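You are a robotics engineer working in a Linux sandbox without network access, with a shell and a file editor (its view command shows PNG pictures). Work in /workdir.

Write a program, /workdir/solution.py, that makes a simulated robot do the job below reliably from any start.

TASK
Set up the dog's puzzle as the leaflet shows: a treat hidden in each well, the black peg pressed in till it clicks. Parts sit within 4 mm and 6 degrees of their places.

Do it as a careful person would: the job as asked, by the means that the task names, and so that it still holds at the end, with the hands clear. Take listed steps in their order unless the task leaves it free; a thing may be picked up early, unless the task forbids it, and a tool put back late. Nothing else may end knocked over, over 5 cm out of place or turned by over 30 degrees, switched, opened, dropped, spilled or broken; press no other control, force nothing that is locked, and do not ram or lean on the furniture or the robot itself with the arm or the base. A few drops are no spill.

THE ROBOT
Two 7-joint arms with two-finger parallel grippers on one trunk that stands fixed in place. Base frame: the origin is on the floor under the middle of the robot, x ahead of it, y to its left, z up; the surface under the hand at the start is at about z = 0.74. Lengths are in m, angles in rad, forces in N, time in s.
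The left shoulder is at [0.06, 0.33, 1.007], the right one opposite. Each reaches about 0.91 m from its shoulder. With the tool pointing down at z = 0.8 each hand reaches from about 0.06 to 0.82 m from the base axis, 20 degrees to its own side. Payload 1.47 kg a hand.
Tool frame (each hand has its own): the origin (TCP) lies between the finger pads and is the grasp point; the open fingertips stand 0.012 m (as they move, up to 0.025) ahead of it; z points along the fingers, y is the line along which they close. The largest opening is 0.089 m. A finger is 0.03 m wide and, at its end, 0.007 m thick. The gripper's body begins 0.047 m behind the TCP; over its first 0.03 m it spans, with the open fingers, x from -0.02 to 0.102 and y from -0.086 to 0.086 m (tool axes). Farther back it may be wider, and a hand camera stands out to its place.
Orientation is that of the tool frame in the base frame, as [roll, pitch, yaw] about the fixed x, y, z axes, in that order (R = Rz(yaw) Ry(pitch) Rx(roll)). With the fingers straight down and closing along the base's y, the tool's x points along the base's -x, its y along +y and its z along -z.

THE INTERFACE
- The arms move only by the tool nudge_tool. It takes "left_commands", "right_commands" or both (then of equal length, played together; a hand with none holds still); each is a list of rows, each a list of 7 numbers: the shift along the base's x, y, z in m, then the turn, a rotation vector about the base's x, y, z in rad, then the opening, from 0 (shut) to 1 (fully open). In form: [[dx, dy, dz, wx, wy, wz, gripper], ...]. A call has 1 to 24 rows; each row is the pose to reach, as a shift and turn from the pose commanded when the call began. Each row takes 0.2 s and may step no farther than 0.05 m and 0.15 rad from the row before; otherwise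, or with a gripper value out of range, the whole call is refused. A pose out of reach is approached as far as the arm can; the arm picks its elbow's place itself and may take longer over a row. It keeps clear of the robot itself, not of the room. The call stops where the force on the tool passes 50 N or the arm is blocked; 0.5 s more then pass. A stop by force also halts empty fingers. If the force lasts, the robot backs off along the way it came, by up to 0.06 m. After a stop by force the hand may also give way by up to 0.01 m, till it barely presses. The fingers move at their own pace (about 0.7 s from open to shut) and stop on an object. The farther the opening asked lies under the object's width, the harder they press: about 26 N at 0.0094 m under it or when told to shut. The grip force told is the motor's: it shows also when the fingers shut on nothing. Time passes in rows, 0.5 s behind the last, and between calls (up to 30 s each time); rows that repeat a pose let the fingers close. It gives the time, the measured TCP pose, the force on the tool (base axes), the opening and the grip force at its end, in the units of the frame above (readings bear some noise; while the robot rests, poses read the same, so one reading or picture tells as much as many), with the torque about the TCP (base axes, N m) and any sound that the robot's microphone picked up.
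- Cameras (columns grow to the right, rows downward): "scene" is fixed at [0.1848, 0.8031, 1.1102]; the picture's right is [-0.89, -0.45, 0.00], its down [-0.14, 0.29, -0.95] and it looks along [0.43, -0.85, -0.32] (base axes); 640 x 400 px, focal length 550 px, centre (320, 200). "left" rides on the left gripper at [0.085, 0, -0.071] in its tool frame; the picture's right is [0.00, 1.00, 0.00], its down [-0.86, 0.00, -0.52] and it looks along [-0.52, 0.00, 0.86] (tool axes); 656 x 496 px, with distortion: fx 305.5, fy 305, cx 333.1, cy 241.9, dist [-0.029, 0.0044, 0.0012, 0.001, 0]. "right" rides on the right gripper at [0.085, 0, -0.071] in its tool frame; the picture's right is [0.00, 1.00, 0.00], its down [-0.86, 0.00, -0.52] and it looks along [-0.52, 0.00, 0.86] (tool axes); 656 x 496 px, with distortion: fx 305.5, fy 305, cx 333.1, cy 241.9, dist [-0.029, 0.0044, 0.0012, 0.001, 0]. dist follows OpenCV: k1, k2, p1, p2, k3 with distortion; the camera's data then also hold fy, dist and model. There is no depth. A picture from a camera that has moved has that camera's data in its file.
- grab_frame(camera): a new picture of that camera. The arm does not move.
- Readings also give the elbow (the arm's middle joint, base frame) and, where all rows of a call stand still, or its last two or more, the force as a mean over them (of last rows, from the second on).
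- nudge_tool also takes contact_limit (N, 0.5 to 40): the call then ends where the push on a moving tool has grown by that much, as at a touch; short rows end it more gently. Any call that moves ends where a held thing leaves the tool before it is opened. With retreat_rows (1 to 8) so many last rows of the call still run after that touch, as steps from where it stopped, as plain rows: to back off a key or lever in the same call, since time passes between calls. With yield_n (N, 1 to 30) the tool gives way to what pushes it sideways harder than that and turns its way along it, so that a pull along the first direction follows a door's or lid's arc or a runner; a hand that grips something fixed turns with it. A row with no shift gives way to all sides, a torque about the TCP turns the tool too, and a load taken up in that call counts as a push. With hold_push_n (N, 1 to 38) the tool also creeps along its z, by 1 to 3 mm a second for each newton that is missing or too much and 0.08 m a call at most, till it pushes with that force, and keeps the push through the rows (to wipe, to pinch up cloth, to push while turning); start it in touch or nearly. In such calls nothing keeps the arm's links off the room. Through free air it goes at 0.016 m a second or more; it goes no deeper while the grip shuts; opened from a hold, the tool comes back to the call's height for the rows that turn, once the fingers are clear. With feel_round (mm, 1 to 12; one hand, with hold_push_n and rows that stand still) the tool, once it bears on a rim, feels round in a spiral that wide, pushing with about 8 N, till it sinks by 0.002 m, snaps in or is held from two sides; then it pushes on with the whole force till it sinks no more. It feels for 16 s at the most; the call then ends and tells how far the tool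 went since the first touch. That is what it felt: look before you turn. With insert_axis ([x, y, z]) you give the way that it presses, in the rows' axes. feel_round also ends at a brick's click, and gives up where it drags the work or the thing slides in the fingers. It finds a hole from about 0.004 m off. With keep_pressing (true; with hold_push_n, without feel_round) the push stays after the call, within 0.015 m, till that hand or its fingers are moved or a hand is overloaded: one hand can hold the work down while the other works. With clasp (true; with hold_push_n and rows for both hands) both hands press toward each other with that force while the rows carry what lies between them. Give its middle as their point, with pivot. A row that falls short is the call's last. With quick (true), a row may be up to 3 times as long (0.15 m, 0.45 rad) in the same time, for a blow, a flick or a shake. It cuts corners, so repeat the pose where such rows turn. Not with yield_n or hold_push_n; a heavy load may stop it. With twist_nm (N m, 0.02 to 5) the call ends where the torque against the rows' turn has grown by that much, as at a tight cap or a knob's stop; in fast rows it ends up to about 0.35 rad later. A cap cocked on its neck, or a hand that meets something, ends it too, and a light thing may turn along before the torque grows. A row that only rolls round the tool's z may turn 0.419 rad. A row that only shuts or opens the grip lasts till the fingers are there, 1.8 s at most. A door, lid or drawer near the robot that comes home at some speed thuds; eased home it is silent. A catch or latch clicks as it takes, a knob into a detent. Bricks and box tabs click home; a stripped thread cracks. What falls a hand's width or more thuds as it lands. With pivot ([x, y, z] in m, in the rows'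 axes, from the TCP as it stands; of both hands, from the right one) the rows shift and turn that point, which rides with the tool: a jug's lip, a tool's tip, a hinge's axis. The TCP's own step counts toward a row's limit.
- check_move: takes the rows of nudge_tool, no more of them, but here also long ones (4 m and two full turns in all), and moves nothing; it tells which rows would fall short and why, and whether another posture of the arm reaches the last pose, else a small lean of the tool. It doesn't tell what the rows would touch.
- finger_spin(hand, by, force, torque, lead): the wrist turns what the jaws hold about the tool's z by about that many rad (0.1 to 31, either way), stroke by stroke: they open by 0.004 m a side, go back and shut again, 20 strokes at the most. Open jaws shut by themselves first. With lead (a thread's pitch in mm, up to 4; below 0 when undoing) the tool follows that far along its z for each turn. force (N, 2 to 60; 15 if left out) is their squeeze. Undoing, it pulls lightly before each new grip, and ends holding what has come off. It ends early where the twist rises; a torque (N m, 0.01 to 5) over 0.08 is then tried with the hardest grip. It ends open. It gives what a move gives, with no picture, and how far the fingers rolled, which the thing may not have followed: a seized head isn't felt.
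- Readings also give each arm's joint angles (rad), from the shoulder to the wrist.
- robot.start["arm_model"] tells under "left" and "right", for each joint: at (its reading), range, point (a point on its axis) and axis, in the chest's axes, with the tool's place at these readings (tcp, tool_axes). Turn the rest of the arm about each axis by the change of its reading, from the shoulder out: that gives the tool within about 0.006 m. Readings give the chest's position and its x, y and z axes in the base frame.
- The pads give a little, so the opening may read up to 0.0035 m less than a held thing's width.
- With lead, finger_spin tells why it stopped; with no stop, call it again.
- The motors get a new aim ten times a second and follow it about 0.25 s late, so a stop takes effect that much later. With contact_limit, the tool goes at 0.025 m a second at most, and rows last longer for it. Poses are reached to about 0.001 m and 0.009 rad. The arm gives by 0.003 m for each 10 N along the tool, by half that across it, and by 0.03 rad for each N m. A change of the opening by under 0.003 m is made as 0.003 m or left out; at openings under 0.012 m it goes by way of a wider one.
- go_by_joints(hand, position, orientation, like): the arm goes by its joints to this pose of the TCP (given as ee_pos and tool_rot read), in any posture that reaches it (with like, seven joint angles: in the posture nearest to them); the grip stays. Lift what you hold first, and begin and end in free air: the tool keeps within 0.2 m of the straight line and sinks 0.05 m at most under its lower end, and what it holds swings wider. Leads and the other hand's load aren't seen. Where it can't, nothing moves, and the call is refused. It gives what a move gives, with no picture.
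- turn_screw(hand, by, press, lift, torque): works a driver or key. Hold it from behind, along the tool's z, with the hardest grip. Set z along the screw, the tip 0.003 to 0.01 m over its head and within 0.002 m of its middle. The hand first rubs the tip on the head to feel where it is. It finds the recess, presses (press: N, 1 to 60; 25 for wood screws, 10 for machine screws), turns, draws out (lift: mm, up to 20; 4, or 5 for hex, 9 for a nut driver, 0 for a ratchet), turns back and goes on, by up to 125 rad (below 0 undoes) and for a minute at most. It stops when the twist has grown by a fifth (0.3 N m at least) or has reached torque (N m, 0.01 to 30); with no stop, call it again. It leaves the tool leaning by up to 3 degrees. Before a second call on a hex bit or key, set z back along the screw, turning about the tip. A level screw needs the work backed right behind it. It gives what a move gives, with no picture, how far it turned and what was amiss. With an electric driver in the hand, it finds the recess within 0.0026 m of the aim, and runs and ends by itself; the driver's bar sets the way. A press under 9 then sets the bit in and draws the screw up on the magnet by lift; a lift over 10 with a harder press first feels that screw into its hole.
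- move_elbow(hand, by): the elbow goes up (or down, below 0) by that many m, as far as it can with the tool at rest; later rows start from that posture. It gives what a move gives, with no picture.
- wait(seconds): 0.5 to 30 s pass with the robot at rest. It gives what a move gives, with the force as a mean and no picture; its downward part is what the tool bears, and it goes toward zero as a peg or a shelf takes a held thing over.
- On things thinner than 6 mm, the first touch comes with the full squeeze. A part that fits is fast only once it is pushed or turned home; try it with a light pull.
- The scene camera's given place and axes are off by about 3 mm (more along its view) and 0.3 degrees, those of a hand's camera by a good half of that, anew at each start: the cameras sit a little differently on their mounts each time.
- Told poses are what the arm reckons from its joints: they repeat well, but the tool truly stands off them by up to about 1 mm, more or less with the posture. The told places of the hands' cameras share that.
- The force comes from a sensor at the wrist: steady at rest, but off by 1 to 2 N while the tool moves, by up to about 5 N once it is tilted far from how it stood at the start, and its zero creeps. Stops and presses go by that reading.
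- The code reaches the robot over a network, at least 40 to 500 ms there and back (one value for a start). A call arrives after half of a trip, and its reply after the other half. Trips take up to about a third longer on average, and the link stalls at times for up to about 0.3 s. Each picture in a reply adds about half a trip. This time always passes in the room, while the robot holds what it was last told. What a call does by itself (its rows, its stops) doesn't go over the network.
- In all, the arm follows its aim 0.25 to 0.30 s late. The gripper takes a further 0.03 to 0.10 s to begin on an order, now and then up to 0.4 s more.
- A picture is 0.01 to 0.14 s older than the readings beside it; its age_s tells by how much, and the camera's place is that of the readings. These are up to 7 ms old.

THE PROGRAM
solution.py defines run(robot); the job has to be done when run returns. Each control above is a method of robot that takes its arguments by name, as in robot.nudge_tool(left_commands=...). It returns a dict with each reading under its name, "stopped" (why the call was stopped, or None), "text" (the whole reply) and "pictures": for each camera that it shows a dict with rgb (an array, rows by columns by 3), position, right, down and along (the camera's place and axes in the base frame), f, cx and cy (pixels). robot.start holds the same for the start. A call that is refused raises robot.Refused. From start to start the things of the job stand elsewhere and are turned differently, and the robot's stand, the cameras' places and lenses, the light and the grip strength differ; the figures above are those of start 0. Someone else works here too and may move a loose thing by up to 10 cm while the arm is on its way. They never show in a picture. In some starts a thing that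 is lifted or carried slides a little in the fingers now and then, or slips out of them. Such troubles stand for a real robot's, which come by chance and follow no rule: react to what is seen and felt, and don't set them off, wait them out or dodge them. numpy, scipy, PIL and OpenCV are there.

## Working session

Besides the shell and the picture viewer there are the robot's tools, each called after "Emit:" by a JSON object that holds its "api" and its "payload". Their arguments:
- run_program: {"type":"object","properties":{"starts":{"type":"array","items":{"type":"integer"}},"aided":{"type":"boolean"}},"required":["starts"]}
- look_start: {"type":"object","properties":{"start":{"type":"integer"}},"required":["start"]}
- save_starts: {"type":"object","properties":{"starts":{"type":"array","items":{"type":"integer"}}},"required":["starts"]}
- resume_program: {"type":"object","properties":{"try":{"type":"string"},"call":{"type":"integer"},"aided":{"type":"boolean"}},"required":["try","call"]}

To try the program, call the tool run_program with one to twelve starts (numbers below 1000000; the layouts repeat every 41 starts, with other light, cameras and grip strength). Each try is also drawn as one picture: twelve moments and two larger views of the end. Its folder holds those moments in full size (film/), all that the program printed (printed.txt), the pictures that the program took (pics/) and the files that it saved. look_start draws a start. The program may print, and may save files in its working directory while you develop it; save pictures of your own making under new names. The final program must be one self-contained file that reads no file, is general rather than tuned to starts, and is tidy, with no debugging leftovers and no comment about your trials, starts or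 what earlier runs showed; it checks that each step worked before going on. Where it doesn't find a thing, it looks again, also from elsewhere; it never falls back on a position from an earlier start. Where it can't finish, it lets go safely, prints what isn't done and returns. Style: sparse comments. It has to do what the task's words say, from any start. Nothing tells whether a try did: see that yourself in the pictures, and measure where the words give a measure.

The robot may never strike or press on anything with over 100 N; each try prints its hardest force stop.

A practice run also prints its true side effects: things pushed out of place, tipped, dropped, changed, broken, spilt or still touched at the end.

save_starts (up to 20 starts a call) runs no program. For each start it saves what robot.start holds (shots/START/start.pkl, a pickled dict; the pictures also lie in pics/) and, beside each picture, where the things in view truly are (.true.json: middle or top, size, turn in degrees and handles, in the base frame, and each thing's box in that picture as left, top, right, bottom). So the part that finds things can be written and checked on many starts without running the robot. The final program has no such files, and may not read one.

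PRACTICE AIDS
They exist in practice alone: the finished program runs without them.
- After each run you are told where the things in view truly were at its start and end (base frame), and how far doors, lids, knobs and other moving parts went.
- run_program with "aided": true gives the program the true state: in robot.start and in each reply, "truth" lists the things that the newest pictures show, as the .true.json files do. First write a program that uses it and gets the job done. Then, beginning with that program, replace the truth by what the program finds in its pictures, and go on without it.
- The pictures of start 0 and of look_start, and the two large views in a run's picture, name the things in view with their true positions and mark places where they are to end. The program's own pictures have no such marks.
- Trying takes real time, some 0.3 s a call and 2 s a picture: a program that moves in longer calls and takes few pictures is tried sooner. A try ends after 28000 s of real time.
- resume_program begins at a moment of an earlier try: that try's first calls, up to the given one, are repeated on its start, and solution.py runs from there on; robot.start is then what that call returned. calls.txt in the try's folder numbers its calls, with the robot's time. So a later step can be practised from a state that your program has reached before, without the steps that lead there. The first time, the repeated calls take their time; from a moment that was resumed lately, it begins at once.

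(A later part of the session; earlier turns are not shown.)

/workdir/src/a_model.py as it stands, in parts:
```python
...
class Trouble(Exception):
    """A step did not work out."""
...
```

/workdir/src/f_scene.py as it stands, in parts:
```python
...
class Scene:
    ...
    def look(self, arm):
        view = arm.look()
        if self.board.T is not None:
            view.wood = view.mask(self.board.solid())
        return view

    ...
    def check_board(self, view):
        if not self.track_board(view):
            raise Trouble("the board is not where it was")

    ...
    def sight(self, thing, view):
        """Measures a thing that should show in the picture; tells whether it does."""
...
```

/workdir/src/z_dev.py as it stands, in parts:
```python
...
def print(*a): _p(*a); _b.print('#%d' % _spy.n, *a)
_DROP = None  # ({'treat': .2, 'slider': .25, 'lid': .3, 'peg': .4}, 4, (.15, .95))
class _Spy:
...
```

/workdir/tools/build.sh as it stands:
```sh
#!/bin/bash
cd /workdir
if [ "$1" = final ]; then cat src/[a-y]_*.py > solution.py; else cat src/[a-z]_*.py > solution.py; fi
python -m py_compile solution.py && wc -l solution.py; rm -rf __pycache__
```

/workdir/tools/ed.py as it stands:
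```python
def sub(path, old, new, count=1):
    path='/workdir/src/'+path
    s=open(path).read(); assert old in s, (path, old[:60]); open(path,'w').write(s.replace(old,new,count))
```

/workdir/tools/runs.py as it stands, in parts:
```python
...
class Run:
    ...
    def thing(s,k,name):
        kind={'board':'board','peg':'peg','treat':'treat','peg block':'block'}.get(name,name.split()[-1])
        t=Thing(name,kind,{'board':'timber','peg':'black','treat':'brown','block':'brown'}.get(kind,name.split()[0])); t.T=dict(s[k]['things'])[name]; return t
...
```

```bash
cd /workdir && cat src/h_job.py; tools/build.sh
```

```text
# ---------------------------------------------------------------- looking round

LOOKOUTS = [(0.45, 0.22), (0.78, 0.22), (0.78, -0.3), (0.45, -0.35), (0.55, -0.05), (0.4, 0.42), (0.6, -0.52)]


class Seeker(Mover):
    def __init__(self, robot):
        super().__init__(robot)
        self.filled = set()
        self.views = [arm.look(robot.start) for arm in self.arms]
        self.leaflet.T = spot_leaflet(self.views)
        self.board.T = max(map(spot_board, self.views), key=lambda pair: pair[0])[1]

    def lookouts(self, first=()):
        for point, distance in [*first, *(((x, y, TABLE_Z), 0.36) for x, y in LOOKOUTS)]:
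            try:
                yield self.view_of(self.by_nearness(np.array(point))[0], point, distance)
            except Trouble:
                continue

    def handiest(self, point):
        """The arm that is at work near the point, or else the nearer one."""
        busy = [arm for arm in self.arms if norm(point - arm.pose[:3]) < 0.2 and self.setbacks < 2]
        return (busy + self.by_nearness(point))[0]

    def survey(self):
        views = list(self.views)
        for arm in self.arms:
            self.park(arm)
        self.find_board()
        for arm in (self.right, self.left):
            self.calibrate(arm)
        for view, arm in zip(views, self.arms):
            view.remount(arm.mount)
            self.note(view)
        for view in self.lookouts():
            views.append(view)
            self.note(view)
            sure = all(thing.score > SURE[thing.kind] + 0.1 for thing in self.parts + [self.block])
            if sure and len(self.treats) >= len(WELLS):
                break
        T = spot_leaflet(views)
        if T is not None:
            self.leaflet.T = fit(self.leaflet, T, views, (0.02, 0.02, 0, 0, 0, 0.05))[0]
        self.dish = [treat.centre for treat in self.treats]

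    def find_board(self):
        if not any(map(self.seek_board, self.lookouts([] if self.board.T is None else [(self.board.centre, 0.33)]))):
            raise Trouble("the board was not found")

    def calibrate(self, arm):
        views = [self.view_of(arm, self.point((0, 0), FLOOR), 0.23, turn, slant)
                 for turn, slant in ((-1.5, 0), (0, 0.6), (0, 0), (1.5, 0))]
        mount, match = calibrate(self.board, views)
        if match < 0.55:
            raise Trouble("the board could not be measured")
        arm.mount = mount
        self.check_board(views[2])

    def locate(self, thing):
        """Finds a thing that has been moved or has fallen, however it lies."""
        first = [] if thing.T is None else [(np.r_[thing.centre[:2], TABLE_Z + 0.02], d) for d in (0.24, 0.36)]
        self.riding.pop(thing, None)
        thing.T = None
        for view in self.lookouts(first):
            clear = view.without(self.solids(self.board) + self.lookalikes(thing))
            points = [there[:3, 3] for level in (0, FLOOR) for there, _ in glimpses(thing, clear, level, 0.008)
                      if self.over_board(there[:3, 3]) == bool(level)]
            if thing.kind == "lid" and self.lid_shows(view, thing):
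                points.append(self.point(ROUND_WELLS[thing.colour], FLOOR))
            for point in sorted(points, key=lambda p: norm(p - view.T[:3, 3]))[:3]:
                if self.examine(thing, point + 0.012 * UP):
                    return
        raise Trouble("the %s was not found" % thing.name)

    def examine(self, thing, point):
        """Measures a thing from above and from two sides; tells whether it is there."""
        arm = self.handiest(point)
        views = [self.view_of(arm, point, 0.2, *way) for way in ((-1.3, 0.65), (0, 0), (1.3, 0.65))]
        return self.measure(thing, point, views)

    def check_well(self, colour):
        point = self.point(WELLS[colour], FLOOR)
        view = self.view_of(self.handiest(point), point, 0.17)
        self.check_board(view)
        if self.holds_treat(view, colour):
            self.filled.add(colour)
        return colour in self.filled

    def unaccounted(self):
        return len(self.treats) + len(self.filled) < len(WELLS)

    def empty_wells(self, p, within):
        away = {c: norm(self.point(at, FLOOR)[:2] - p[:2]) for c, at in WELLS.items() if c not in self.filled}
        return [colour for colour in sorted(away, key=away.get) if away[colour] < within]

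    def count_treats(self):
        """Looks for the treats that are not accounted for: in the wells, on the board and on the table."""
        lost = [treat for treat in self.treats if treat.missing]
        for treat in lost:
            self.treats.remove(treat)
            self.riding.pop(treat, None)
        for treat in lost:
            for colour in self.empty_wells(treat.centre, 0.15):
                if self.unaccounted():
                    self.check_well(colour)
        if not self.unaccounted():
            return
        spots = [np.r_[treat.centre[:2], TABLE_Z + 0.03] for treat in lost]
        spots += [self.point(at, FLOOR) for at in ((-90, -30), (0, 100), (90, -30))]
        views = []
        for view in self.lookouts([(point, 0.24) for point in spots]):
            views.append(view)
            self.note(view)
            if self.unaccounted() and len(views) == len(spots):
                self.note_stray(views[-3:])
            if not self.unaccounted():
                return
        for colour in self.empty_wells(self.board.centre, 0.2):
            self.check_well(colour)
        for treat in lost:
            if self.unaccounted():      # let go right over a well and seen nowhere else
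                self.filled.update(self.empty_wells(treat.centre, 0.012))


# ---------------------------------------------------------------- taking and setting down

# How far over its place, in mm, a thing is just clear of the board.
CLEAR = {"treat": 9, "slider": 13, "lid": 11, "peg": 13}


def holds(arm, thing):
    return arm.opening > max(arm.width + 0.0018, (GRIPS[thing.kind][1] - 7) * MM)


class Handler(Seeker):
    def take(self, arm, thing, path, grasp):
        """Closes the fingers on the thing."""
        _, width, opening, _ = np.array(GRIPS[thing.kind]) * MM
        self.park(arm.other)
        arm.width = opening
        arm.move(path, 0.04)
        view = self.look(arm)
        if not self.sight(thing, view):
            raise Trouble("the %s is not where it was" % thing.name)
        self.note(view, thing)
        poses = grasps(thing, self.heights(thing), grasp[3])
        poses[:, 3] = grasp[3] + wrap(poses[:, 3] - grasp[3])
        change = norm((poses - grasp) / (0.02, 0.02, 0.02, 0.5, 0.12, 0.1))
        if not len(poses) or change.min() > 1:
            raise Trouble("the %s has shifted" % thing.name)
        grasp = poses[change.argmin()]
        arm.move([raised(grasp, 0.045), raised(grasp, 0.022)], 0.015)
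        arm.follow([grasp], 0.004, contact_limit=4)
        thing.missing = True
        if norm(arm.pose[:3] - grasp[:3]) > 0.003:
            raise Trouble("the fingers did not get down to the %s" % thing.name)
        arm.grip(GENTLE if thing.kind == "treat" else 0)
        if not holds(arm, thing) or arm.opening > width + (0.008 if thing.kind == "treat" else 0.0025):
            raise Trouble("the fingers did not close on the %s" % thing.name)
        held = inverse(arm.tool) @ thing.T
        if thing.kind == "treat":
            held = held @ frame(w=UP * wrap(np.arctan2(-held[1, 0], held[1, 1]), PI / 2))
        arm.load, arm.held, thing.missing = thing, frame((0, -grip_point(thing, held)[1], 0)) @ held, False
        self.riding.pop(thing, None)

    def carry(self, arm, path, step=0.03, **options):
        """Moves with a load; tells whether the tool got to the end."""
        arrived = arm.follow(path, step, **options)
        thing = arm.load
        thing.T = arm.tool @ arm.held
        if not arrived:
            arm.grip(arm.width)
        if not holds(arm, thing):
            arm.load, thing.missing = None, True
            raise Trouble("the %s slipped out of the fingers" % thing.name)
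        return arrived

    def release(self, arm):
        thing, arm.load = arm.load, None
        self.record(thing, arm.tool @ arm.held)
        arm.grip(arm.opening + 0.007)
        arm.rise(0.06)

    def hover(self, arm, places):
        """Carries the load over the handiest of the places and measures both; returns the place and the tool's goal."""
        thing = arm.load
        for _ in range(2):
            ways = self.deliveries(arm, thing, places, arm.pose[None], arm.q[None], [arm.held], self.heights(thing))
            if not ways:
                raise Trouble("there is no way to bring the %s" % thing.name)
            _, _, place, path = ways[0]
            if not self.carry(arm, [*path[:20], raised(path[-1], (CLEAR[thing.kind] + 22) * MM)]):
                raise Trouble("the %s hand was held up" % arm.side)
            view = self.look(arm)
            self.sight_load(arm, view)
            if not place.board or self.track_board(view):
                return place, place.tools(thing, arm.held, path[-1][3])
            self.carry(arm, [raised(arm.pose, 0.16)])
            if not self.seek_board(self.look(arm)):
                break
        raise Trouble("the board is not where it was")

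    def set_down(self, arm, places):
        thing = arm.load
        place, goal = self.hover(arm, places)
        clear = CLEAR[thing.kind] * MM if place.board else 0.008
        for attempt in range(3):
            self.carry(arm, [raised(goal, arm.pose[2] - goal[2]), raised(goal, clear)], 0.01)
            self.carry(arm, [raised(goal, 0 if place.board else -0.001)], 0.002, contact_limit=4)
            tight = thing.kind in ("peg", "lid") or (thing.kind == "slider" and attempt)
            if place.board and tight and arm.pose[2] - goal[2] > 0.003:
                arm.push(8, 3, feel_round=4)
                self.carry(arm, [raised(arm.pose, max(goal[2] - arm.pose[2], 0))], 0.003)
            if arm.pose[2] - goal[2] < (0.003 if place.board else 0.007):
                return self.release(arm)
            self.carry(arm, [raised(arm.pose, goal[2] + clear + 0.02 - arm.pose[2])], 0.005)
            view = self.look(arm)
            self.sight_load(arm, view)
            if place.board:
                self.check_board(view)
            goal = place.tools(thing, arm.held, goal[3])
        raise Trouble("the %s would not go down" % thing.name)

    def bring(self, thing, place):
        """Brings a thing to a place, by way of the table where one grasp won't do; returns the arm."""
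        for _ in range(3):
            if thing.T is None or thing.missing:
                self.locate(thing)
            places = [place]
            cost, arm, path, grasp = self.plan(thing, places)
            if cost > 6:
                stages = self.stages(thing, place)
                staged = self.plan(thing, stages) if stages and min(s.cost for s in stages) < cost - 1 else (np.inf,)
                if np.isfinite(staged[0]):
                    places, (cost, arm, path, grasp) = stages, staged
            if arm is None:
                break
            self.take(arm, thing, path, grasp)
            if not self.carry(arm, [raised(arm.pose, 0.03)], 0.005, contact_limit=8):
                self.release(arm)
                break
            if thing.kind == "peg":
                self.sight_load(arm, self.look(arm))
            self.set_down(arm, places)
            if places[0] is place:
                return arm
            thing.missing = lean(thing.T) > 0.1 and thing.kind != "peg"
        thing.missing = True
        raise Trouble("there is no way to bring the %s" % thing.name)

    def back_off(self):
        """Sets down what is held and lifts the hands clear."""
        for arm in self.arms:
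            thing = arm.load
            if thing:
                turns = [leaning(k * PI / 4, PEG_LEAN) for k in range(8)] if thing.kind == "peg" else [np.eye(4)]
                try:
                    self.set_down(arm, [Place(frame(at) @ T) for at in self.free_spots(thing, arm) for T in turns])
                except Trouble:
                    if arm.load:
                        arm.follow([raised(arm.pose, TABLE_Z - arm.pose[2])], 0.003, contact_limit=4)
                        self.release(arm)
                thing.missing = True
            if arm.pose[2] < TABLE_Z + 0.11:
                if arm.width < arm.opening - 0.003:
                    arm.grip(arm.opening + 0.008)
                arm.rise(TABLE_Z + 0.12 - arm.pose[2])


# ---------------------------------------------------------------- the leaflet's steps

class Job(Handler):
    def __init__(self, robot):
        super().__init__(robot)
        self.locked, self.covered = False, set()

    def fill(self, wells):
        """Drops a treat into one of the wells, the farthest first so that none is carried over a full one."""
        self.count_treats()
        empty = [colour for colour in wells if colour not in self.filled]
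        if not empty:
            return
        if not self.treats:
            raise Trouble("there is no treat left")
        treat = min(self.treats, key=lambda treat: (treat not in self.riding, norm(treat.centre - self.board.centre)))
        if treat not in self.riding and all(norm(treat.centre - p) > 0.006 for p in self.dish):
            treat.missing = not self.examine(treat, treat.centre)
            if treat.missing:
                raise Trouble("a treat is not where it was")
        colour = max(empty, key=lambda colour: norm(self.point(WELLS[colour], FLOOR) - treat.centre))
        self.bring(treat, Place(TREAT_DROPS[colour], self.board, PI / 2))
        treat.missing = True
        if not self.check_well(colour):
            raise Trouble("no treat shows in the %s well" % colour)
        self.treats.remove(treat)
        self.riding.pop(treat)

    def entered(self, slider):
        return not slider.missing and slider in self.riding and in_channel(self.riding[slider])

    def slide(self, slider):
        home = SLIDER_HOMES[slider.colour]
        for _ in range(5):
            if slider.T is None or slider.missing:
                self.locate(slider)
            if not self.entered(slider):
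                self.bring(slider, Place(on_board(BAY, FLOOR), self.board, PI))
            elif abs(self.offset(slider, home)[0]) > 0.002:
                self.shift(slider, home)
            else:
                return
        raise Trouble("the %s is not in its place" % slider.name)

    def shift(self, slider, home):
        """Moves a slider along the channel by its knob."""
        heights, way = self.heights(slider), -self.offset(slider, home)[0] * self.board.T[:3, 0]
        for arm in sorted(self.arms, key=lambda arm: arm is not self.handiest(slider.centre)):
            poses, cost, paths, _ = self.approaches(arm, slider, heights, way)
            if np.isfinite(cost).any():
                break
        else:
            raise Trouble("there is no way to shift the %s" % slider.name)
        self.take(arm, slider, paths[cost.argmin()], poses[cost.argmin()])
        slider.T = arm.tool @ arm.held
        way = np.r_[self.board.T[:2, :2] @ -self.offset(slider, home)[:2], 0.0005, 0, 0, 0]
        for part in line(arm.pose, arm.pose + way, 3)[0]:
            if not self.carry(arm, [part], 0.005, contact_limit=6):
                break
        self.release(arm)
        view = self.view_of(arm, slider.centre, 0.16)
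        self.check_board(view)
        if not self.sight(slider, view):
            raise Trouble("the %s does not show in the channel" % slider.name)

    def peg_in_hole(self):
        """Looks straight down for the peg's round head over the hole."""
        point = self.point(PEG_HOLE, PEG_LOOSE + PEG_LENGTH)
        view = self.view_of(self.handiest(point), point, 0.15)
        self.check_board(view)
        loose = self.board.T @ on_board(PEG_HOLE, PEG_LOOSE)
        score, T = best_fit(self.peg, [loose], [self.isolate(self.peg, view, loose)], LEVEL, (10, 6, 4, 3))
        if score < 0.55 or norm(T[:2, 3] - loose[:2, 3]) > 0.004:
            return False
        self.record(self.peg, loose)
        return True

    def lock(self):
        near = self.peg.T is not None and norm(self.peg.centre[:2] - self.point(PEG_HOLE, 0)[:2]) < 0.04
        if not (near and self.peg_in_hole()):
            self.peg.missing |= near
            self.bring(self.peg, Place(PEG_DROP, self.board))
            if not self.peg_in_hole():
                raise Trouble("the peg is not in its hole")
        self.press(self.handiest(self.peg.centre))

    def press(self, arm):
        """Presses the peg home with the shut fingers."""
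        ends = np.array([(0, 0, 0, yaw, tilt, 0) for yaw in np.arange(12) * PI / 6 for tilt in TILTS[:5]])
        tip = np.c_[-0.013 * (ends[:, 4] > 0), 0 * ends[:, 4], 0 * ends[:, 4] + fingertip(0)]
        top = self.point(PEG_HOLE, PEG_LOOSE + PEG_LENGTH)
        ends[:, :3] = top + 0.018 * UP - (tool_axes(ends) @ tip[..., None])[..., 0]
        arm.width = 0
        self.go(arm, ends, 6 * ends[:, 4])
        arm.follow([raised(arm.pose, -0.031)], 0.003, contact_limit=3)

        def standing():
            """How far the peg, felt by the fingers, stands above its home."""
            return apply(arm.tool, hand_points(0)[0])[:, 2].min() - top[2] + (PEG_LOOSE - PEG_HOME) * MM

        if standing() > (FLOOR - PEG_HOME - 3) * MM:
            self.peg.T = None
            raise Trouble("the peg stands beside its hole")
        heard = False
        for force in (14, 26, 34, 38):
            if standing() > 0.003:
                heard |= arm.push(force, 8, yield_n=2)
        if standing() > 0.003:
            arm.follow([raised(arm.pose, -0.014)], 0.001, yield_n=2)
        left = standing()
        arm.rise(0.06)
        if not (abs(left) < 0.0025 or (heard and abs(left) < 0.004)):
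            raise Trouble("the peg did not click in")
        self.record(self.peg, self.board.T @ on_board(PEG_HOLE, PEG_HOME))
        self.locked = True

    def cover(self, lid):
        view = self.look(self.bring(lid, Place(LID_HOMES[lid.colour], self.board)))
        self.check_board(view)
        self.record(lid, self.board.T @ LID_HOMES[lid.colour])
        if not self.lid_shows(view, lid):
            lid.missing = True
            raise Trouble("the %s does not sit in its ring" % lid.name)
        self.covered.add(lid)

    def inspect(self):
        """Looks the board over once more and marks the parts that are not in their places."""
        for x in (-70, 70):
            point = self.point((x, 0), FLOOR)
            view = self.view_of(self.handiest(point), point, 0.2)
            self.check_board(view)
            for part in [*self.sliders.values(), *self.lids.values()]:
                if (self.riding[part][0, 3] < -0.03) != (x < 0):
                    continue
                if part.kind == "slider":
                    self.sight(part, view)
                elif not self.lid_shows(view, part):
                    part.missing = True
                    self.covered.remove(part)

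    def insist(self, step, *args):
        for self.setbacks in range(8):
            try:
                if self.board.missing:
                    self.find_board()
                return step(*args)
            except (Trouble, self.robot.Refused) as trouble:
                print("Trying again:", trouble)
                self.back_off()
        raise Trouble("too many setbacks")

    def undone(self):
        """The steps still to do, in the leaflet's order."""
        steps = []
        if not self.filled >= set(CHANNEL_WELLS):
            steps.append(("treats in the channel", self.fill, CHANNEL_WELLS))
        for slider in self.sliders.values():
            if not self.entered(slider) or abs(self.offset(slider, SLIDER_HOMES[slider.colour])[0]) > 0.003:
                steps.append((slider.name, self.slide, slider))
        if not self.locked:
            steps.append(("peg", self.lock))
        if not self.filled >= set(ROUND_WELLS):
            steps.append(("treats in the ringed wells", self.fill, ROUND_WELLS))
        for lid in self.lids.values():
            if lid not in self.covered:
                steps.append((lid.name, self.cover, lid))
        return steps

    def work(self):
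        self.insist(self.survey)
        for _ in range(24):
            if not self.undone():
                self.insist(self.inspect)
            if not self.undone():
                return
            self.insist(*self.undone()[0][1:])


def run(robot):
    job = Job(robot)
    try:
        job.work()
    except (Trouble, robot.Refused) as trouble:
        print("Stopped:", trouble)
    for arm in job.arms:
        try:
            job.back_off()
            job.park(arm)
        except (Trouble, robot.Refused) as trouble:
            print("The %s hand stays where it is:" % arm.side, trouble)
    left = [step[0] for step in job.undone()]
    print("Not done: " + ", ".join(left) if left else "The puzzle is set up.")
1806 solution.py
```

Emit:
{"api": "run_program", "payload": {"starts": [4,18,19,45,12,7], "aided": true}}

```text
start 4: the program ran to its end; ended at 546 s after 292 calls; force stops 0; side effects: none; picture: runs/017_start4/film.png
truly, at the start (base frame, m): puzzle board middle [0.583, -0.105, 0.763], turned -89.0 degrees; dog treat middle [0.647, 0.22, 0.752], turned -95.0 degrees; dog treat middle [0.655, 0.175, 0.752], turned -88.0 degrees; dog treat middle [0.663, 0.131, 0.752], turned -81.0 degrees; dog treat middle [0.692, 0.228, 0.752], turned -74.0 degrees; dog treat middle [0.7, 0.183, 0.752], turned -67.0 degrees; dog treat middle [0.708, 0.139, 0.752], turned -60.0 degrees; blue lid middle [0.56, 0.251, 0.759], turned 41.0 degrees; red lid middle [0.929, 0.255, 0.759], turned -136.0 degrees; yellow lid middle [0.591, 0.398, 0.759], turned 174.0 degrees; orange slider middle [0.756, -0.18, 0.757], turned 1.0 degrees; purple slider middle [0.438, -0.356, 0.757], turned 113.0 degrees; green slider middle [0.433, -0.241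, 0.757], turned 16.0 degrees; locking peg middle [0.761, -0.095, 0.75], turned -111.0 degrees; treat dish middle [0.677, 0.179, 0.746], turned -80.0 degrees
truly, at the end (base frame, m): puzzle board middle [0.58, -0.106, 0.763], turned -90.0 degrees; blue lid middle [0.53, -0.2, 0.784], turned 12.0 degrees; red lid middle [0.531, -0.01, 0.784], turned -111.0 degrees; yellow lid middle [0.53, -0.105, 0.784], turned 113.0 degrees; orange slider middle [0.626, -0.045, 0.789], turned 90.0 degrees; purple slider middle [0.626, -0.096, 0.789], turned 90.0 degrees; green slider middle [0.626, 0.005, 0.789], turned -90.0 degrees; locking peg middle [0.625, -0.133, 0.773], turned -112.0 degrees; peg block middle [0.707, -0.323, 0.749], turned -90.0 degrees
#292 The puzzle is set up.
#292 real 1185 cpu 46

start 18: the program ran to its end; ended at 567 s after 290 calls; force stops 0; side effects: none; picture: runs/017_start18/film.png
truly, at the start (base frame, m): puzzle board middle [0.573, -0.019, 0.763], turned 21.0 degrees; dog treat middle [0.686, 0.279, 0.752], turned -113.0 degrees; dog treat middle [0.679, 0.235, 0.752], turned -106.0 degrees; dog treat middle [0.673, 0.19, 0.752], turned -99.0 degrees; dog treat middle [0.731, 0.273, 0.752], turned -92.0 degrees; dog treat middle [0.725, 0.228, 0.752], turned -85.0 degrees; dog treat middle [0.718, 0.183, 0.752], turned -78.0 degrees; blue lid middle [0.528, 0.232, 0.759], turned 64.0 degrees; red lid middle [0.893, 0.313, 0.759], turned -158.0 degrees; yellow lid middle [0.743, 0.383, 0.759], turned 121.0 degrees; orange slider middle [0.809, -0.251, 0.757], turned -70.0 degrees; purple slider middle [0.624, -0.33, 0.757], turned 5.0 degrees; green slider middle [0.603, -0.485, 0.757], turned -123.0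 degrees; locking peg middle [0.703, -0.208, 0.75], turned 44.0 degrees; treat dish middle [0.702, 0.231, 0.746], turned -98.0 degrees
truly, at the end (base frame, m): puzzle board middle [0.573, -0.019, 0.763], turned 21.0 degrees; blue lid middle [0.679, -0.031, 0.784], turned 58.0 degrees; red lid middle [0.502, -0.1, 0.784], turned 112.0 degrees; yellow lid middle [0.59, -0.065, 0.784], turned 81.0 degrees; orange slider middle [0.5, 0.001, 0.789], turned 21.0 degrees; purple slider middle [0.548, 0.02, 0.789], turned 21.0 degrees; green slider middle [0.453, -0.018, 0.789], turned -159.0 degrees; locking peg middle [0.582, 0.033, 0.773], turned 72.0 degrees; peg block middle [0.707, -0.323, 0.749], turned -90.0 degrees
#104 Trying again: the orange slider is not where it was
#290 The puzzle is set up.
#290 real 1156 cpu 49

start 19: the program ran to its end; ended at 568 s after 270 calls; force stops 0; side effects: none; picture: runs/017_start19/film.png
truly, at the start (base frame, m): puzzle board middle [0.582, 0.003, 0.763], turned -21.0 degrees; dog treat middle [0.64, 0.285, 0.752], turned -84.0 degrees; dog treat middle [0.656, 0.243, 0.752], turned -77.0 degrees; dog treat middle [0.673, 0.201, 0.752], turned -70.0 degrees; dog treat middle [0.683, 0.302, 0.752], turned -63.0 degrees; dog treat middle [0.699, 0.26, 0.752], turned -56.0 degrees; dog treat middle [0.716, 0.218, 0.752], turned -49.0 degrees; blue lid middle [0.525, 0.204, 0.759], turned -92.0 degrees; red lid middle [0.546, 0.323, 0.759], turned -136.0 degrees; yellow lid middle [0.908, 0.279, 0.759], turned 8.0 degrees; orange slider middle [0.675, -0.392, 0.757], turned 67.0 degrees; purple slider middle [0.477, -0.288, 0.757], turned 63.0 degrees; green slider middle [0.518, -0.388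, 0.757], turned -134.0 degrees; locking peg middle [0.605, -0.184, 0.75], turned 7.0 degrees; peg block middle [0.707, -0.273, 0.749], turned -90.0 degrees
truly, at the end (base frame, m): puzzle board middle [0.582, 0.003, 0.763], turned -21.0 degrees; blue lid middle [0.653, -0.078, 0.784], turned -133.0 degrees; red lid middle [0.476, -0.009, 0.784], turned -166.0 degrees; yellow lid middle [0.564, -0.043, 0.784], turned 48.0 degrees; orange slider middle [0.543, 0.066, 0.789], turned -21.0 degrees; purple slider middle [0.591, 0.048, 0.789], turned 159.0 degrees; green slider middle [0.496, 0.085, 0.789], turned 159.0 degrees; locking peg middle [0.624, 0.035, 0.773], turned -88.0 degrees
#270 The puzzle is set up.
#270 real 1133 cpu 36

start 45: the program ran to its end; ended at 563 s after 281 calls; force stops 0; side effects: none; picture: runs/017_start45/film.png
truly, at the start (base frame, m): puzzle board middle [0.583, -0.105, 0.763], turned -89.0 degrees; dog treat middle [0.647, 0.22, 0.752], turned -95.0 degrees; dog treat middle [0.655, 0.175, 0.752], turned -88.0 degrees; dog treat middle [0.663, 0.131, 0.752], turned -81.0 degrees; dog treat middle [0.692, 0.228, 0.752], turned -74.0 degrees; dog treat middle [0.7, 0.183, 0.752], turned -67.0 degrees; dog treat middle [0.708, 0.139, 0.752], turned -60.0 degrees; blue lid middle [0.56, 0.251, 0.759], turned 41.0 degrees; red lid middle [0.929, 0.255, 0.759], turned -136.0 degrees; yellow lid middle [0.591, 0.398, 0.759], turned 174.0 degrees; orange slider middle [0.756, -0.18, 0.757], turned 1.0 degrees; purple slider middle [0.438, -0.356, 0.757], turned 113.0 degrees; green slider middle [0.433, -0.241, 0.757], turned 16.0 degrees; locking peg middle [0.761, -0.095, 0.75], turned -111.0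 degrees; treat dish middle [0.677, 0.179, 0.746], turned -80.0 degrees; peg block middle [0.707, -0.323, 0.749], turned -90.0 degrees
truly, at the end (base frame, m): puzzle board middle [0.583, -0.105, 0.763], turned -89.0 degrees; blue lid middle [0.534, -0.2, 0.784], turned -28.0 degrees; red lid middle [0.531, -0.01, 0.784], turned -91.0 degrees; yellow lid middle [0.533, -0.106, 0.784], turned 124.0 degrees; orange slider middle [0.626, -0.044, 0.789], turned 91.0 degrees; purple slider middle [0.627, -0.095, 0.789], turned 91.0 degrees; green slider middle [0.626, 0.006, 0.789], turned 91.0 degrees; locking peg middle [0.628, -0.132, 0.773], turned -103.0 degrees
#281 The puzzle is set up.
#281 real 1196 cpu 46

start 12: the program ran to its end; ended at 529 s after 275 calls; force stops 0; side effects: none; picture: runs/017_start12/film.png
truly, at the start (base frame, m): puzzle board middle [0.458, -0.113, 0.763], turned -89.0 degrees; dog treat middle [0.694, 0.222, 0.752], turned -105.0 degrees; dog treat middle [0.694, 0.177, 0.752], turned -98.0 degrees; dog treat middle [0.694, 0.132, 0.752], turned -91.0 degrees; dog treat middle [0.74, 0.222, 0.752], turned -84.0 degrees; dog treat middle [0.74, 0.177, 0.752], turned -77.0 degrees; dog treat middle [0.74, 0.132, 0.752], turned -70.0 degrees; blue lid middle [0.709, 0.035, 0.759], turned 96.0 degrees; red lid middle [0.778, 0.363, 0.759], turned 163.0 degrees; yellow lid middle [0.583, 0.143, 0.759], turned -122.0 degrees; orange slider middle [0.738, -0.463, 0.757], turned -109.0 degrees; purple slider middle [0.62, -0.134, 0.757], turned -92.0 degrees; green slider middle [0.65, -0.48, 0.757], turned 93.0 degrees; locking peg middle [0.485, -0.466, 0.75], turned -12.0 degrees; cup lid middle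 [0.597, 0.757, 0.747], turned -90.0 degrees; grounds cup middle [0.587, 0.857, 0.774], turned -90.0 degrees
truly, at the end (base frame, m): puzzle board middle [0.458, -0.113, 0.763], turned -89.0 degrees; blue lid middle [0.41, -0.21, 0.784], turned 71.0 degrees; red lid middle [0.405, -0.019, 0.784], turned 100.0 degrees; yellow lid middle [0.408, -0.115, 0.784], turned -146.0 degrees; orange slider middle [0.502, -0.053, 0.789], turned -89.0 degrees; purple slider middle [0.503, -0.103, 0.789], turned -88.0 degrees; green slider middle [0.501, -0.001, 0.789], turned 91.0 degrees; locking peg middle [0.503, -0.139, 0.773], turned -86.0 degrees; peg block middle [0.707, -0.373, 0.749], turned -90.0 degrees
#275 The puzzle is set up.
#275 real 1130 cpu 39

start 7: the program ran to its end; ended at 539 s after 282 calls; force stops 0; side effects: none; picture: runs/017_start7/film.png
truly, at the start (base frame, m): puzzle board middle [0.575, -0.036, 0.763], turned -89.0 degrees; dog treat middle [0.693, 0.273, 0.752], turned -101.0 degrees; dog treat middle [0.697, 0.228, 0.752], turned -94.0 degrees; dog treat middle [0.7, 0.183, 0.752], turned -87.0 degrees; dog treat middle [0.739, 0.276, 0.752], turned -80.0 degrees; dog treat middle [0.742, 0.231, 0.752], turned -73.0 degrees; dog treat middle [0.746, 0.187, 0.752], turned -66.0 degrees; blue lid middle [0.608, 0.321, 0.759], turned -66.0 degrees; red lid middle [0.854, 0.186, 0.759], turned -122.0 degrees; yellow lid middle [0.521, 0.25, 0.759], turned 111.0 degrees; orange slider middle [0.75, -0.102, 0.757], turned -1.0 degrees; purple slider middle [0.618, -0.411, 0.757], turned 132.0 degrees; green slider middle [0.454, -0.463, 0.757], turned 152.0 degrees; locking peg middle [0.443, -0.239, 0.75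], turned -176.0 degrees; peg block middle [0.707, -0.323, 0.749], turned -90.0 degrees; treat dish middle [0.719, 0.23, 0.746], turned -86.0 degrees
truly, at the end (base frame, m): puzzle board middle [0.575, -0.036, 0.763], turned -89.0 degrees; blue lid middle [0.527, -0.131, 0.784], turned -106.0 degrees; red lid middle [0.523, 0.057, 0.784], turned 134.0 degrees; yellow lid middle [0.525, -0.037, 0.784], turned 86.0 degrees; orange slider middle [0.619, 0.025, 0.789], turned -89.0 degrees; purple slider middle [0.619, -0.025, 0.789], turned 91.0 degrees; green slider middle [0.619, 0.075, 0.789], turned 91.0 degrees; locking peg middle [0.62, -0.063, 0.773], turned -62.0 degrees
#133 Trying again: the purple slider is not where it was
#282 The puzzle is set up.
#282 real 1115 cpu 47
```

```bash
cd /workdir && cat tools/lg.sh; grep -n "track_board" runs/017_start4/log.txt | cut -c1-200; grep -n "stopped" runs/017_start4/log.txt | cut -c1-260
```

```text
#!/bin/bash
# lg.sh run from to
awk -v a=$2 -v b=$3 '/^#/{n=substr($1,2)+0} n>=a&&n<=b' /workdir/runs/$1/log.txt | grep -v "track_board\|swing_to\| park<" | sed -e "s/{'contact_limit': \([0-9]*\)}/c\1/" -e 's/  */ /g' -e 's/stopped in row [0-9]* ([a-z]* hand): //' | cut -c1-${4:-175}
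7:    track_board (0.94) {0.93} board [ 582.5  -104.43  761.28] yaw -89.4 lean 0.0 | err [-0.5   0.57 -1.72] yaw -89.0 tilt 0
17:    track_board (0.94) {0.93} board [ 582.88 -104.98  763.29] yaw -89.4 lean 0.0 | err [-0.12  0.02  0.29] yaw -89.0 tilt 0
28:    track_board (0.94) {0.95} board [ 582.6  -104.21  762.94] yaw -89.6 lean 0.0 | err [-0.4   0.79 -0.06] yaw -89.0 tilt 0
61:    track_board (0.95) {0.98} board [ 582.74 -104.61  763.07] yaw -89.5 lean 0.1 | err [-0.26  0.39  0.07] yaw -89.0 tilt 0
68:    track_board (0.95) {0.94} board [ 582.64 -104.57  763.46] yaw -89.6 lean 0.0 | err [-0.36  0.43  0.46] yaw -89.0 tilt 0
82:    track_board (0.95) {0.92} board [ 582.61 -104.76  762.82] yaw -89.5 lean 0.1 | err [-0.39  0.24 -0.18] yaw -89.0 tilt 0
89:    track_board (0.95) {0.92} board [ 582.31 -104.97  763.46] yaw -89.6 lean 0.0 | err [-0.69  0.03  0.46] yaw -89.0 tilt 0
103:    track_board (0.99) {0.98} board [ 581.92 -105.2   762.8 ] yaw -89.5 lean 0.1 | err [-1.08 -0.2  -0.2 ] yaw -89.0 tilt 0
110:    track_board (0.98) {0.95} board [ 582.21 -104.93  763.5 ] yaw -89.6 lean 0.0 | err [-0.79  0.07  0.5 ] yaw -89.0 tilt 0
125:    track_board (0.88) {0.87} board [ 583.26 -104.73  763.4 ] yaw -89.3 lean 0.0 | err [0.26 0.27 0.4 ] yaw -89.0 tilt 0
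132:    track_board (0.86) {0.84} board [ 583.26 -105.06  763.22] yaw -89.3 lean 0.0 | err [ 0.26 -0.06  0.22] yaw -89.0 tilt 0
153:    track_board (0.90) {0.95} board [ 580.3  -105.47  763.19] yaw -90.4 lean 0.0 | err [0.3  0.53 0.19] yaw -90.0 tilt 0
168:    track_board (0.97) {0.97} board [ 579.91 -105.53  762.97] yaw -90.4 lean 0.0 | err [-0.09  0.47 -0.03] yaw -90.0 tilt 0
181:    track_board (0.89) {0.93} board [ 580.55 -105.71  762.82] yaw -90.5 lean 0.0 | err [ 0.55  0.29 -0.18] yaw -90.0 tilt 0
199:    track_board (0.94) {0.96} board [ 580.23 -105.93  763.14] yaw -90.4 lean 0.0 | err [0.23 0.07 0.14] yaw -90.0 tilt 0
212:    track_board (0.95) {0.91} board [ 580.55 -105.27  763.26] yaw -90.3 lean 0.0 | err [0.55 0.73 0.26] yaw -90.0 tilt 0
231:    track_board (0.93) {0.97} board [ 580.37 -105.33  763.07] yaw -90.4 lean 0.0 | err [0.37 0.67 0.07] yaw -90.0 tilt 0
266:    track_board (0.84) {0.72} board [ 580.79 -105.98  763.18] yaw -90.4 lean 0.0 | err [0.79 0.02 0.18] yaw -90.0 tilt 0
277:    track_board (0.94) {0.97} board [ 580.18 -105.66  763.12] yaw -90.4 lean 0.0 | err [0.18 0.34 0.12] yaw -90.0 tilt 0
297:    track_board (0.92) {0.96} board [ 580.9  -104.96  763.61] yaw -90.6 lean 0.0 | err [0.9  1.04 0.61] yaw -90.0 tilt 0
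304:    track_board (0.94) {0.97} board [ 580.65 -105.18  763.29] yaw -90.7 lean 0.0 | err [0.65 0.82 0.29] yaw -90.0 tilt 0
318:    track_board (0.96) {0.94} board [ 580.24 -105.27  763.12] yaw -90.6 lean 0.0 | err [0.24 0.73 0.12] yaw -90.0 tilt 0
325:    track_board (0.95) {0.91} board [ 579.85 -105.47  763.05] yaw -90.7 lean 0.0 | err [-0.15  0.53  0.05] yaw -90.0 tilt 0
339:    track_board (0.97) {0.98} board [ 579.57 -105.23  763.4 ] yaw -90.5 lean 0.0 | err [-0.43  0.77  0.4 ] yaw -90.0 tilt 0
346:    track_board (0.99) {0.98} board [ 579.08 -105.55  763.03] yaw -90.6 lean 0.0 | err [-0.92  0.45  0.03] yaw -90.0 tilt 0
359:    track_board (0.93) {0.89} board [ 580.71 -105.25  763.49] yaw -90.5 lean 0.0 | err [0.71 0.75 0.49] yaw -90.0 tilt 0
365:    track_board (0.95) {0.92} board [ 580.58 -105.23  763.14] yaw -90.6 lean 0.0 | err [0.58 0.77 0.14] yaw -90.0 tilt 0
378:    track_board (0.86) {0.93} board [ 580.06 -105.28  763.34] yaw -90.6 lean 0.1 | err [0.06 0.72 0.34] yaw -90.0 tilt 0
387:    track_board (0.94) {0.96} board [ 580.13 -105.22  763.22] yaw -90.6 lean 0.1 | err [0.13 0.78 0.22] yaw -90.0 tilt 0
400:    track_board (0.98) {0.95} board [ 578.9  -105.86  763.  ] yaw -90.7 lean 0.0 | err [-1.1   0.14  0.  ] yaw -90.0 tilt 0
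406:    track_board (0.95) {0.92} board [ 578.54 -105.35  762.6 ] yaw -90.7 lean 0.0 | err [-1.46  0.65 -0.4 ] yaw -90.0 tilt 0
410:    track_board (0.94) {0.94} board [ 579.31 -105.01  762.95] yaw -90.6 lean 0.1 | err [-0.69  0.99 -0.05] yaw -90.0 tilt 0
416:    track_board (0.92) {0.93} board [ 580.51 -104.87  763.61] yaw -90.6 lean 0.0 | err [0.51 1.13 0.61] yaw -90.0 tilt 0
127:#81 t153 r set_down<bring {'contact_limit': 4} [ 629.1 -208.9  817.3] F [0.4, 0.2, -0.5] op 20.3/25 {'stopped': 'stopped in row 7 (right hand): the force on the tool changed by as much as was asked'} [ 0.24  0.55 -0.04  1.73  0.04  0.87 -0.34]
134:#86 t160 r set_down<bring {'contact_limit': 4} [ 629.4 -209.3  817.5] F [0.3, 0.0, -0.3] op 20.3/25 {'stopped': 'stopped in row 7 (right hand): the force on the tool changed by as much as was asked'} [ 0.24  0.55 -0.04  1.72  0.03  0.88 -0.34]
147:#98 t198 r shift<slide {'contact_limit': 6} [623.5 -76.7 813.1] F [-0.8, 0.5, 0.2] op 20.8/25 {'stopped': 'stopped in row 15 (right hand): the force on the tool changed by as much as was asked'} [ 0.41  0.67  0.01  1.55 -0.01  0.93 -0.09]
268:#189 t364 r set_down<bring {'contact_limit': 4} [ 633.7 -148.5  823.8] F [0.8, -0.1, -0.8] op 24.0/25 {'stopped': 'stopped in row 8 (right hand): the force on the tool changed by as much as was asked'} [ 0.24  0.81 -0.2   1.34  0.71  1.37  0.85]
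270:#191 t368 r set_down<bring {'hold_push_n': 8, 'insert_axis': [0, 0, -1], 'feel_round': 4} [ 633.2 -148.8  814.8] F [1.2, 0.0, 0.6] op 24.0/25 {'stopped': 'stopped in row 3 (right hand): it sank and bears again, or is held from two sides', 'the right tool w
280:#199 t381 r press<lock {'contact_limit': 3} [ 625.5 -133.8  840. ] F [0.7, 0.1, -0.1] op 0.0/21 {'stopped': 'stopped in row 6 (right hand): the force on the tool changed by as much as was asked'} [ 0.28  0.56  0.07  1.65 -0.04  0.93  1.41]
380:#268 t504 l set_down<bring {'contact_limit': 4} [ 529.9 -105.4  815.5] F [-0.6, 0.0, -1.1] op 20.8/25 {'stopped': 'stopped in row 6 (left hand): the force on the tool changed by as much as was asked'} [ 0.56  0.75  0.27  1.44 -0.23  0.97  1.92]
382:#270 t509 l set_down<bring {'hold_push_n': 8, 'insert_axis': [0, 0, -1], 'feel_round': 4} [ 529.3 -105.7  809.8] F [-0.5, -0.3, 0.0] op 20.8/25 {'stopped': 'stopped in row 3 (left hand): it sank and bears again, or is held from two sides', 'the left tool w
```

```bash
cd /workdir && tools/lg.sh 017_start4 70 104 260
```

```text
#72 t138 r take<bring [ 433.9 -241.2 831.1] F [0.2, 0.1, 0.0] op 42.4/0 
#73 LOOK 20 right take<bring
 sight True [0.98] green slider [ 434.32 -242.33 755.41] yaw 15.5 lean 0.0 | err [ 1.32 -1.33 -1.59] yaw 16.0 tilt 0
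#74 t140 r take<bring [ 434.4 -242.2 801.6] F [0.3, 0.2, 0.0] op 42.4/0 
#75 t142 r take<bring c4 [ 434.4 -242. 779.3] F [0.3, 0.1, 0.0] op 42.4/0 
#76 t143 r grip<take [ 434.3 -242.2 779.7] F [0.9, 0.6, 1.4] op 20.3/26 
#77 t145 r bring<slide c8 [ 434.5 -242.5 809.5] F [0.3, 0.0, -0.4] op 20.3/25 
#78 t150 r hover<set_down [ 628.1 -209.2 848.8] F [0.1, 0.1, -0.3] op 20.3/25 
#79 LOOK 21 right hover<set_down
 sight_load (1.00) grip [ 0.41 0.34 11.82] axis [-0.01 -0.01 -1. ] green slider [ 628.67 -209.25 825.97] yaw -89.6 lean 0.4 | err [-0.33 -0.25 -1.03] yaw -89.0 tilt 0
#80 t151 r set_down<bring [ 629.3 -209.5 824.9] F [0.3, -0.1, -0.2] op 20.3/24 
#81 t153 r set_down<bring c4 [ 629.1 -208.9 817.3] F [0.4, 0.2, -0.5] op 20.3/25 {'stopped': 'the force on the tool changed by as much as was asked'} [ 0.24 0.55 -0.04 1.73 0.04 0.87 -0.34]
#82 t154 r grip<set_down [ 629. -209. 816.9] F [0.4, 0.3, -0.6] op 20.3/25 
#83 t156 r set_down<bring [ 629. -209.8 844.9] F [0.3, 0.1, -0.4] op 20.3/25 
#84 LOOK 22 right set_down<bring
 sight_load (1.00) grip [ 0.5 0.31 12. ] axis [-0.01 -0.01 -1. ] green slider [ 629.48 -209.67 821.9 ] yaw -89.7 lean 0.4 | err [-0.52 -0.67 -1.1 ] yaw -89.0 tilt 0
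#85 t158 r set_down<bring [ 628.8 -209.7 825. ] F [0.4, 0.1, -0.1] op 20.3/24 
#86 t160 r set_down<bring c4 [ 629.4 -209.3 817.5] F [0.3, 0.0, -0.3] op 20.3/25 {'stopped': 'the force on the tool changed by as much as was asked'} [ 0.24 0.55 -0.04 1.72 0.03 0.88 -0.34]
#87 t161 r grip<set_down [ 629.3 -209.3 817.4] F [0.1, 0.2, 0.1] op 20.3/24 
#88 t179 r set_down<bring {'hold_push_n': 8, 'insert_axis': [0, 0, -1], 'feel_round': 4} [ 623.5 -210.8 809.5] F [2.8, -2.9, 7.4] op 20.8/25 {'the right tool went since the first touch': [-0.0056, -0.0012, -0.0018]} [ 0.24 0.54 -0.03 1.78 0.02 0.82 -0.34]
#89 t180 r set_down<bring [ 623.4 -210.6 809.5] F [5.3, -1.5, 2.5] op 20.8/25 
#90 t181 r grip<release [ 623.4 -210.7 809.5] F [0.4, 0.2, 0.0] op 28.0/0 
#91 t183 r rise<release [ 619.8 -208.2 865.5] F [0.3, 0.3, -0.1] op 28.0/0 
#92 t185 r take<shift [ 629.3 -210.7 863.7] F [0.3, 0.2, 0.0] op 41.9/0 
#93 LOOK 23 right take<shift
 sight True [0.89] green slider [ 621.16 -210.72 788.26] yaw -90.3 lean 0.0 | err [-2.84 -0.72 -0.74] yaw -90.0 tilt 0
#94 t188 r take<shift [ 621. -210.1 835.2] F [0.4, 0.2, 0.1] op 41.9/0 
#95 t190 r take<shift c4 [ 620.9 -211.2 812.5] F [0.4, 0.1, 0.0] op 41.9/0 
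#96 t191 r grip<take [ 621. -211.2 812.9] F [0.5, 0.1, 0.3] op 20.8/25 
#97 t195 r shift<slide c6 [ 622.8 -138.9 813.1] F [0.6, 0.2, 0.0] op 20.8/25 
#98 t198 r shift<slide c6 [623.5 -76.7 813.1] F [-0.8, 0.5, 0.2] op 20.8/25 {'stopped': 'the force on the tool changed by as much as was asked'} [ 0.41 0.67 0.01 1.55 -0.01 0.93 -0.09]
#99 t199 r grip<shift [623.7 -76.8 813.2] F [-2.4, 0.2, 0.5] op 20.8/25 
#100 t201 r grip<release [624.9 -76.9 813.1] F [0.5, 0.2, 0.0] op 28.0/0 
#101 t203 r rise<release [625.3 -76.9 872.9] F [0.6, 0.2, -0.1] op 28.0/0 
#102 t205 r view_of<shift [ 621.3 -124.8 850.8] F [0.7, 0.1, -0.2] op 88.8/0 
#103 LOOK 24 right view_of<shift
 sight True [0.98] green slider [625.52 -75.64 789.2 ] yaw -90.4 lean 0.0 | err [-0.48 0.36 0.2 ] yaw -90.0 tilt 0
#104 t208 r take<shift [626.2 -75.5 864.7] F [0.5, 0.2, -0.3] op 41.9/0 
```

```bash
cd /workdir && cat > /tmp/e1.py <<'EOF'
import sys; sys.path.insert(0,'tools')
from ed import sub
sub('src/h_job.py', '''        view = self.look(arm)
        if not self.sight(thing, view):
            raise Trouble("the %s is not where it was" % thing.name)
''', '''        view = self.look(arm)
        if thing in self.riding:
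            self.check_board(view)
        if not self.sight(thing, view):
            raise Trouble("the %s is not where it was" % thing.name)
''')
sub('src/z_dev.py', "_DROP = None  # ({'treat': .2, 'slider': .25, 'lid': .3, 'peg': .4}, 4, (.15, .95))", "_DROP = ({'treat': .2, 'slider': .2, 'lid': .25, 'peg': .3}, 2, (.15, .95))")
EOF
python /tmp/e1.py; tools/build.sh; grep -n "slipped\|held thing\|leaves" runs/0*/printed.txt runs/0*/log.txt 2>/dev/null | grep -v "^runs/015" | head -20
```

```text
1806 solution.py
runs/007_start0/printed.txt:70:#43 t92 l set_down<bring  [ 508.3 -133.2  831.5] F [-0.1, -0.2, -0.1] op 0.0 {'stopped': 'stopped in row 16 (left hand): the held thing left the tool'}
runs/007_start0/printed.txt:72:Trying again: the treat slipped out of the fingers
runs/007_start2/printed.txt:308:#225 t397 r bring<lock  [ 541.3 -359.2  799.6] F [-2.5, -0.5, 2.3] op 0.0 {'stopped': 'stopped in row 5 (right hand): the held thing left the tool'}
runs/007_start2/printed.txt:310:Trying again: the peg slipped out of the fingers
runs/011_start2/printed.txt:130:#84 t162 l set_down<bring  [605.   54.1 810.3] F [0.4, 0.2, -0.4] op 0.0 {'stopped': 'stopped in row 4 (left hand): the held thing left the tool'}
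runs/011_start2/printed.txt:132:Trying again: the treat slipped out of the fingers
runs/013_start1/printed.txt:2:#147 Trying again: the purple slider slipped out of the fingers
runs/013_start1/log.txt:209:#146 t339 r hover<set_down  [ 656.8 -129.6  864.9] F [-0.4, -0.9, -0.2] op 0.0/20 {'stopped': 'stopped in row 15 (right hand): the held thing left the tool'}
runs/013_start1/log.txt:211:Trying again: the purple slider slipped out of the fingersTraceback (most recent call last):
  File "/tmp/e1.py", line 3, in <module>
    sub('src/h_job.py', '''        view = self.look(arm)
    ~~~^^^^^^^^^^^^^^^^^^^^^^^^^^^^^^^^^^^^^^^^^^^^^^^^^
            if not self.sight(thing, view):
            ^^^^^^^^^^^^^^^^^^^^^^^^^^^^^^^
    ...<5 lines>...
                raise Trouble("the %s is not where it was" % thing.name)
                ^^^^^^^^^^^^^^^^^^^^^^^^^^^^^^^^^^^^^^^^^^^^^^^^^^^^^^^^
    ''')
    ^^^^
  File "/workdir/tools/ed.py", line 3, in sub
    s=open(path).read(); assert old in s, (path, old[:60]); open(path,'w').write(s.replace(old,new,count))
      ~~~~^^^^^^
FileNotFoundError: [Errno 2] No such file or directory: '/workdir/src/src/h_job.py'
```

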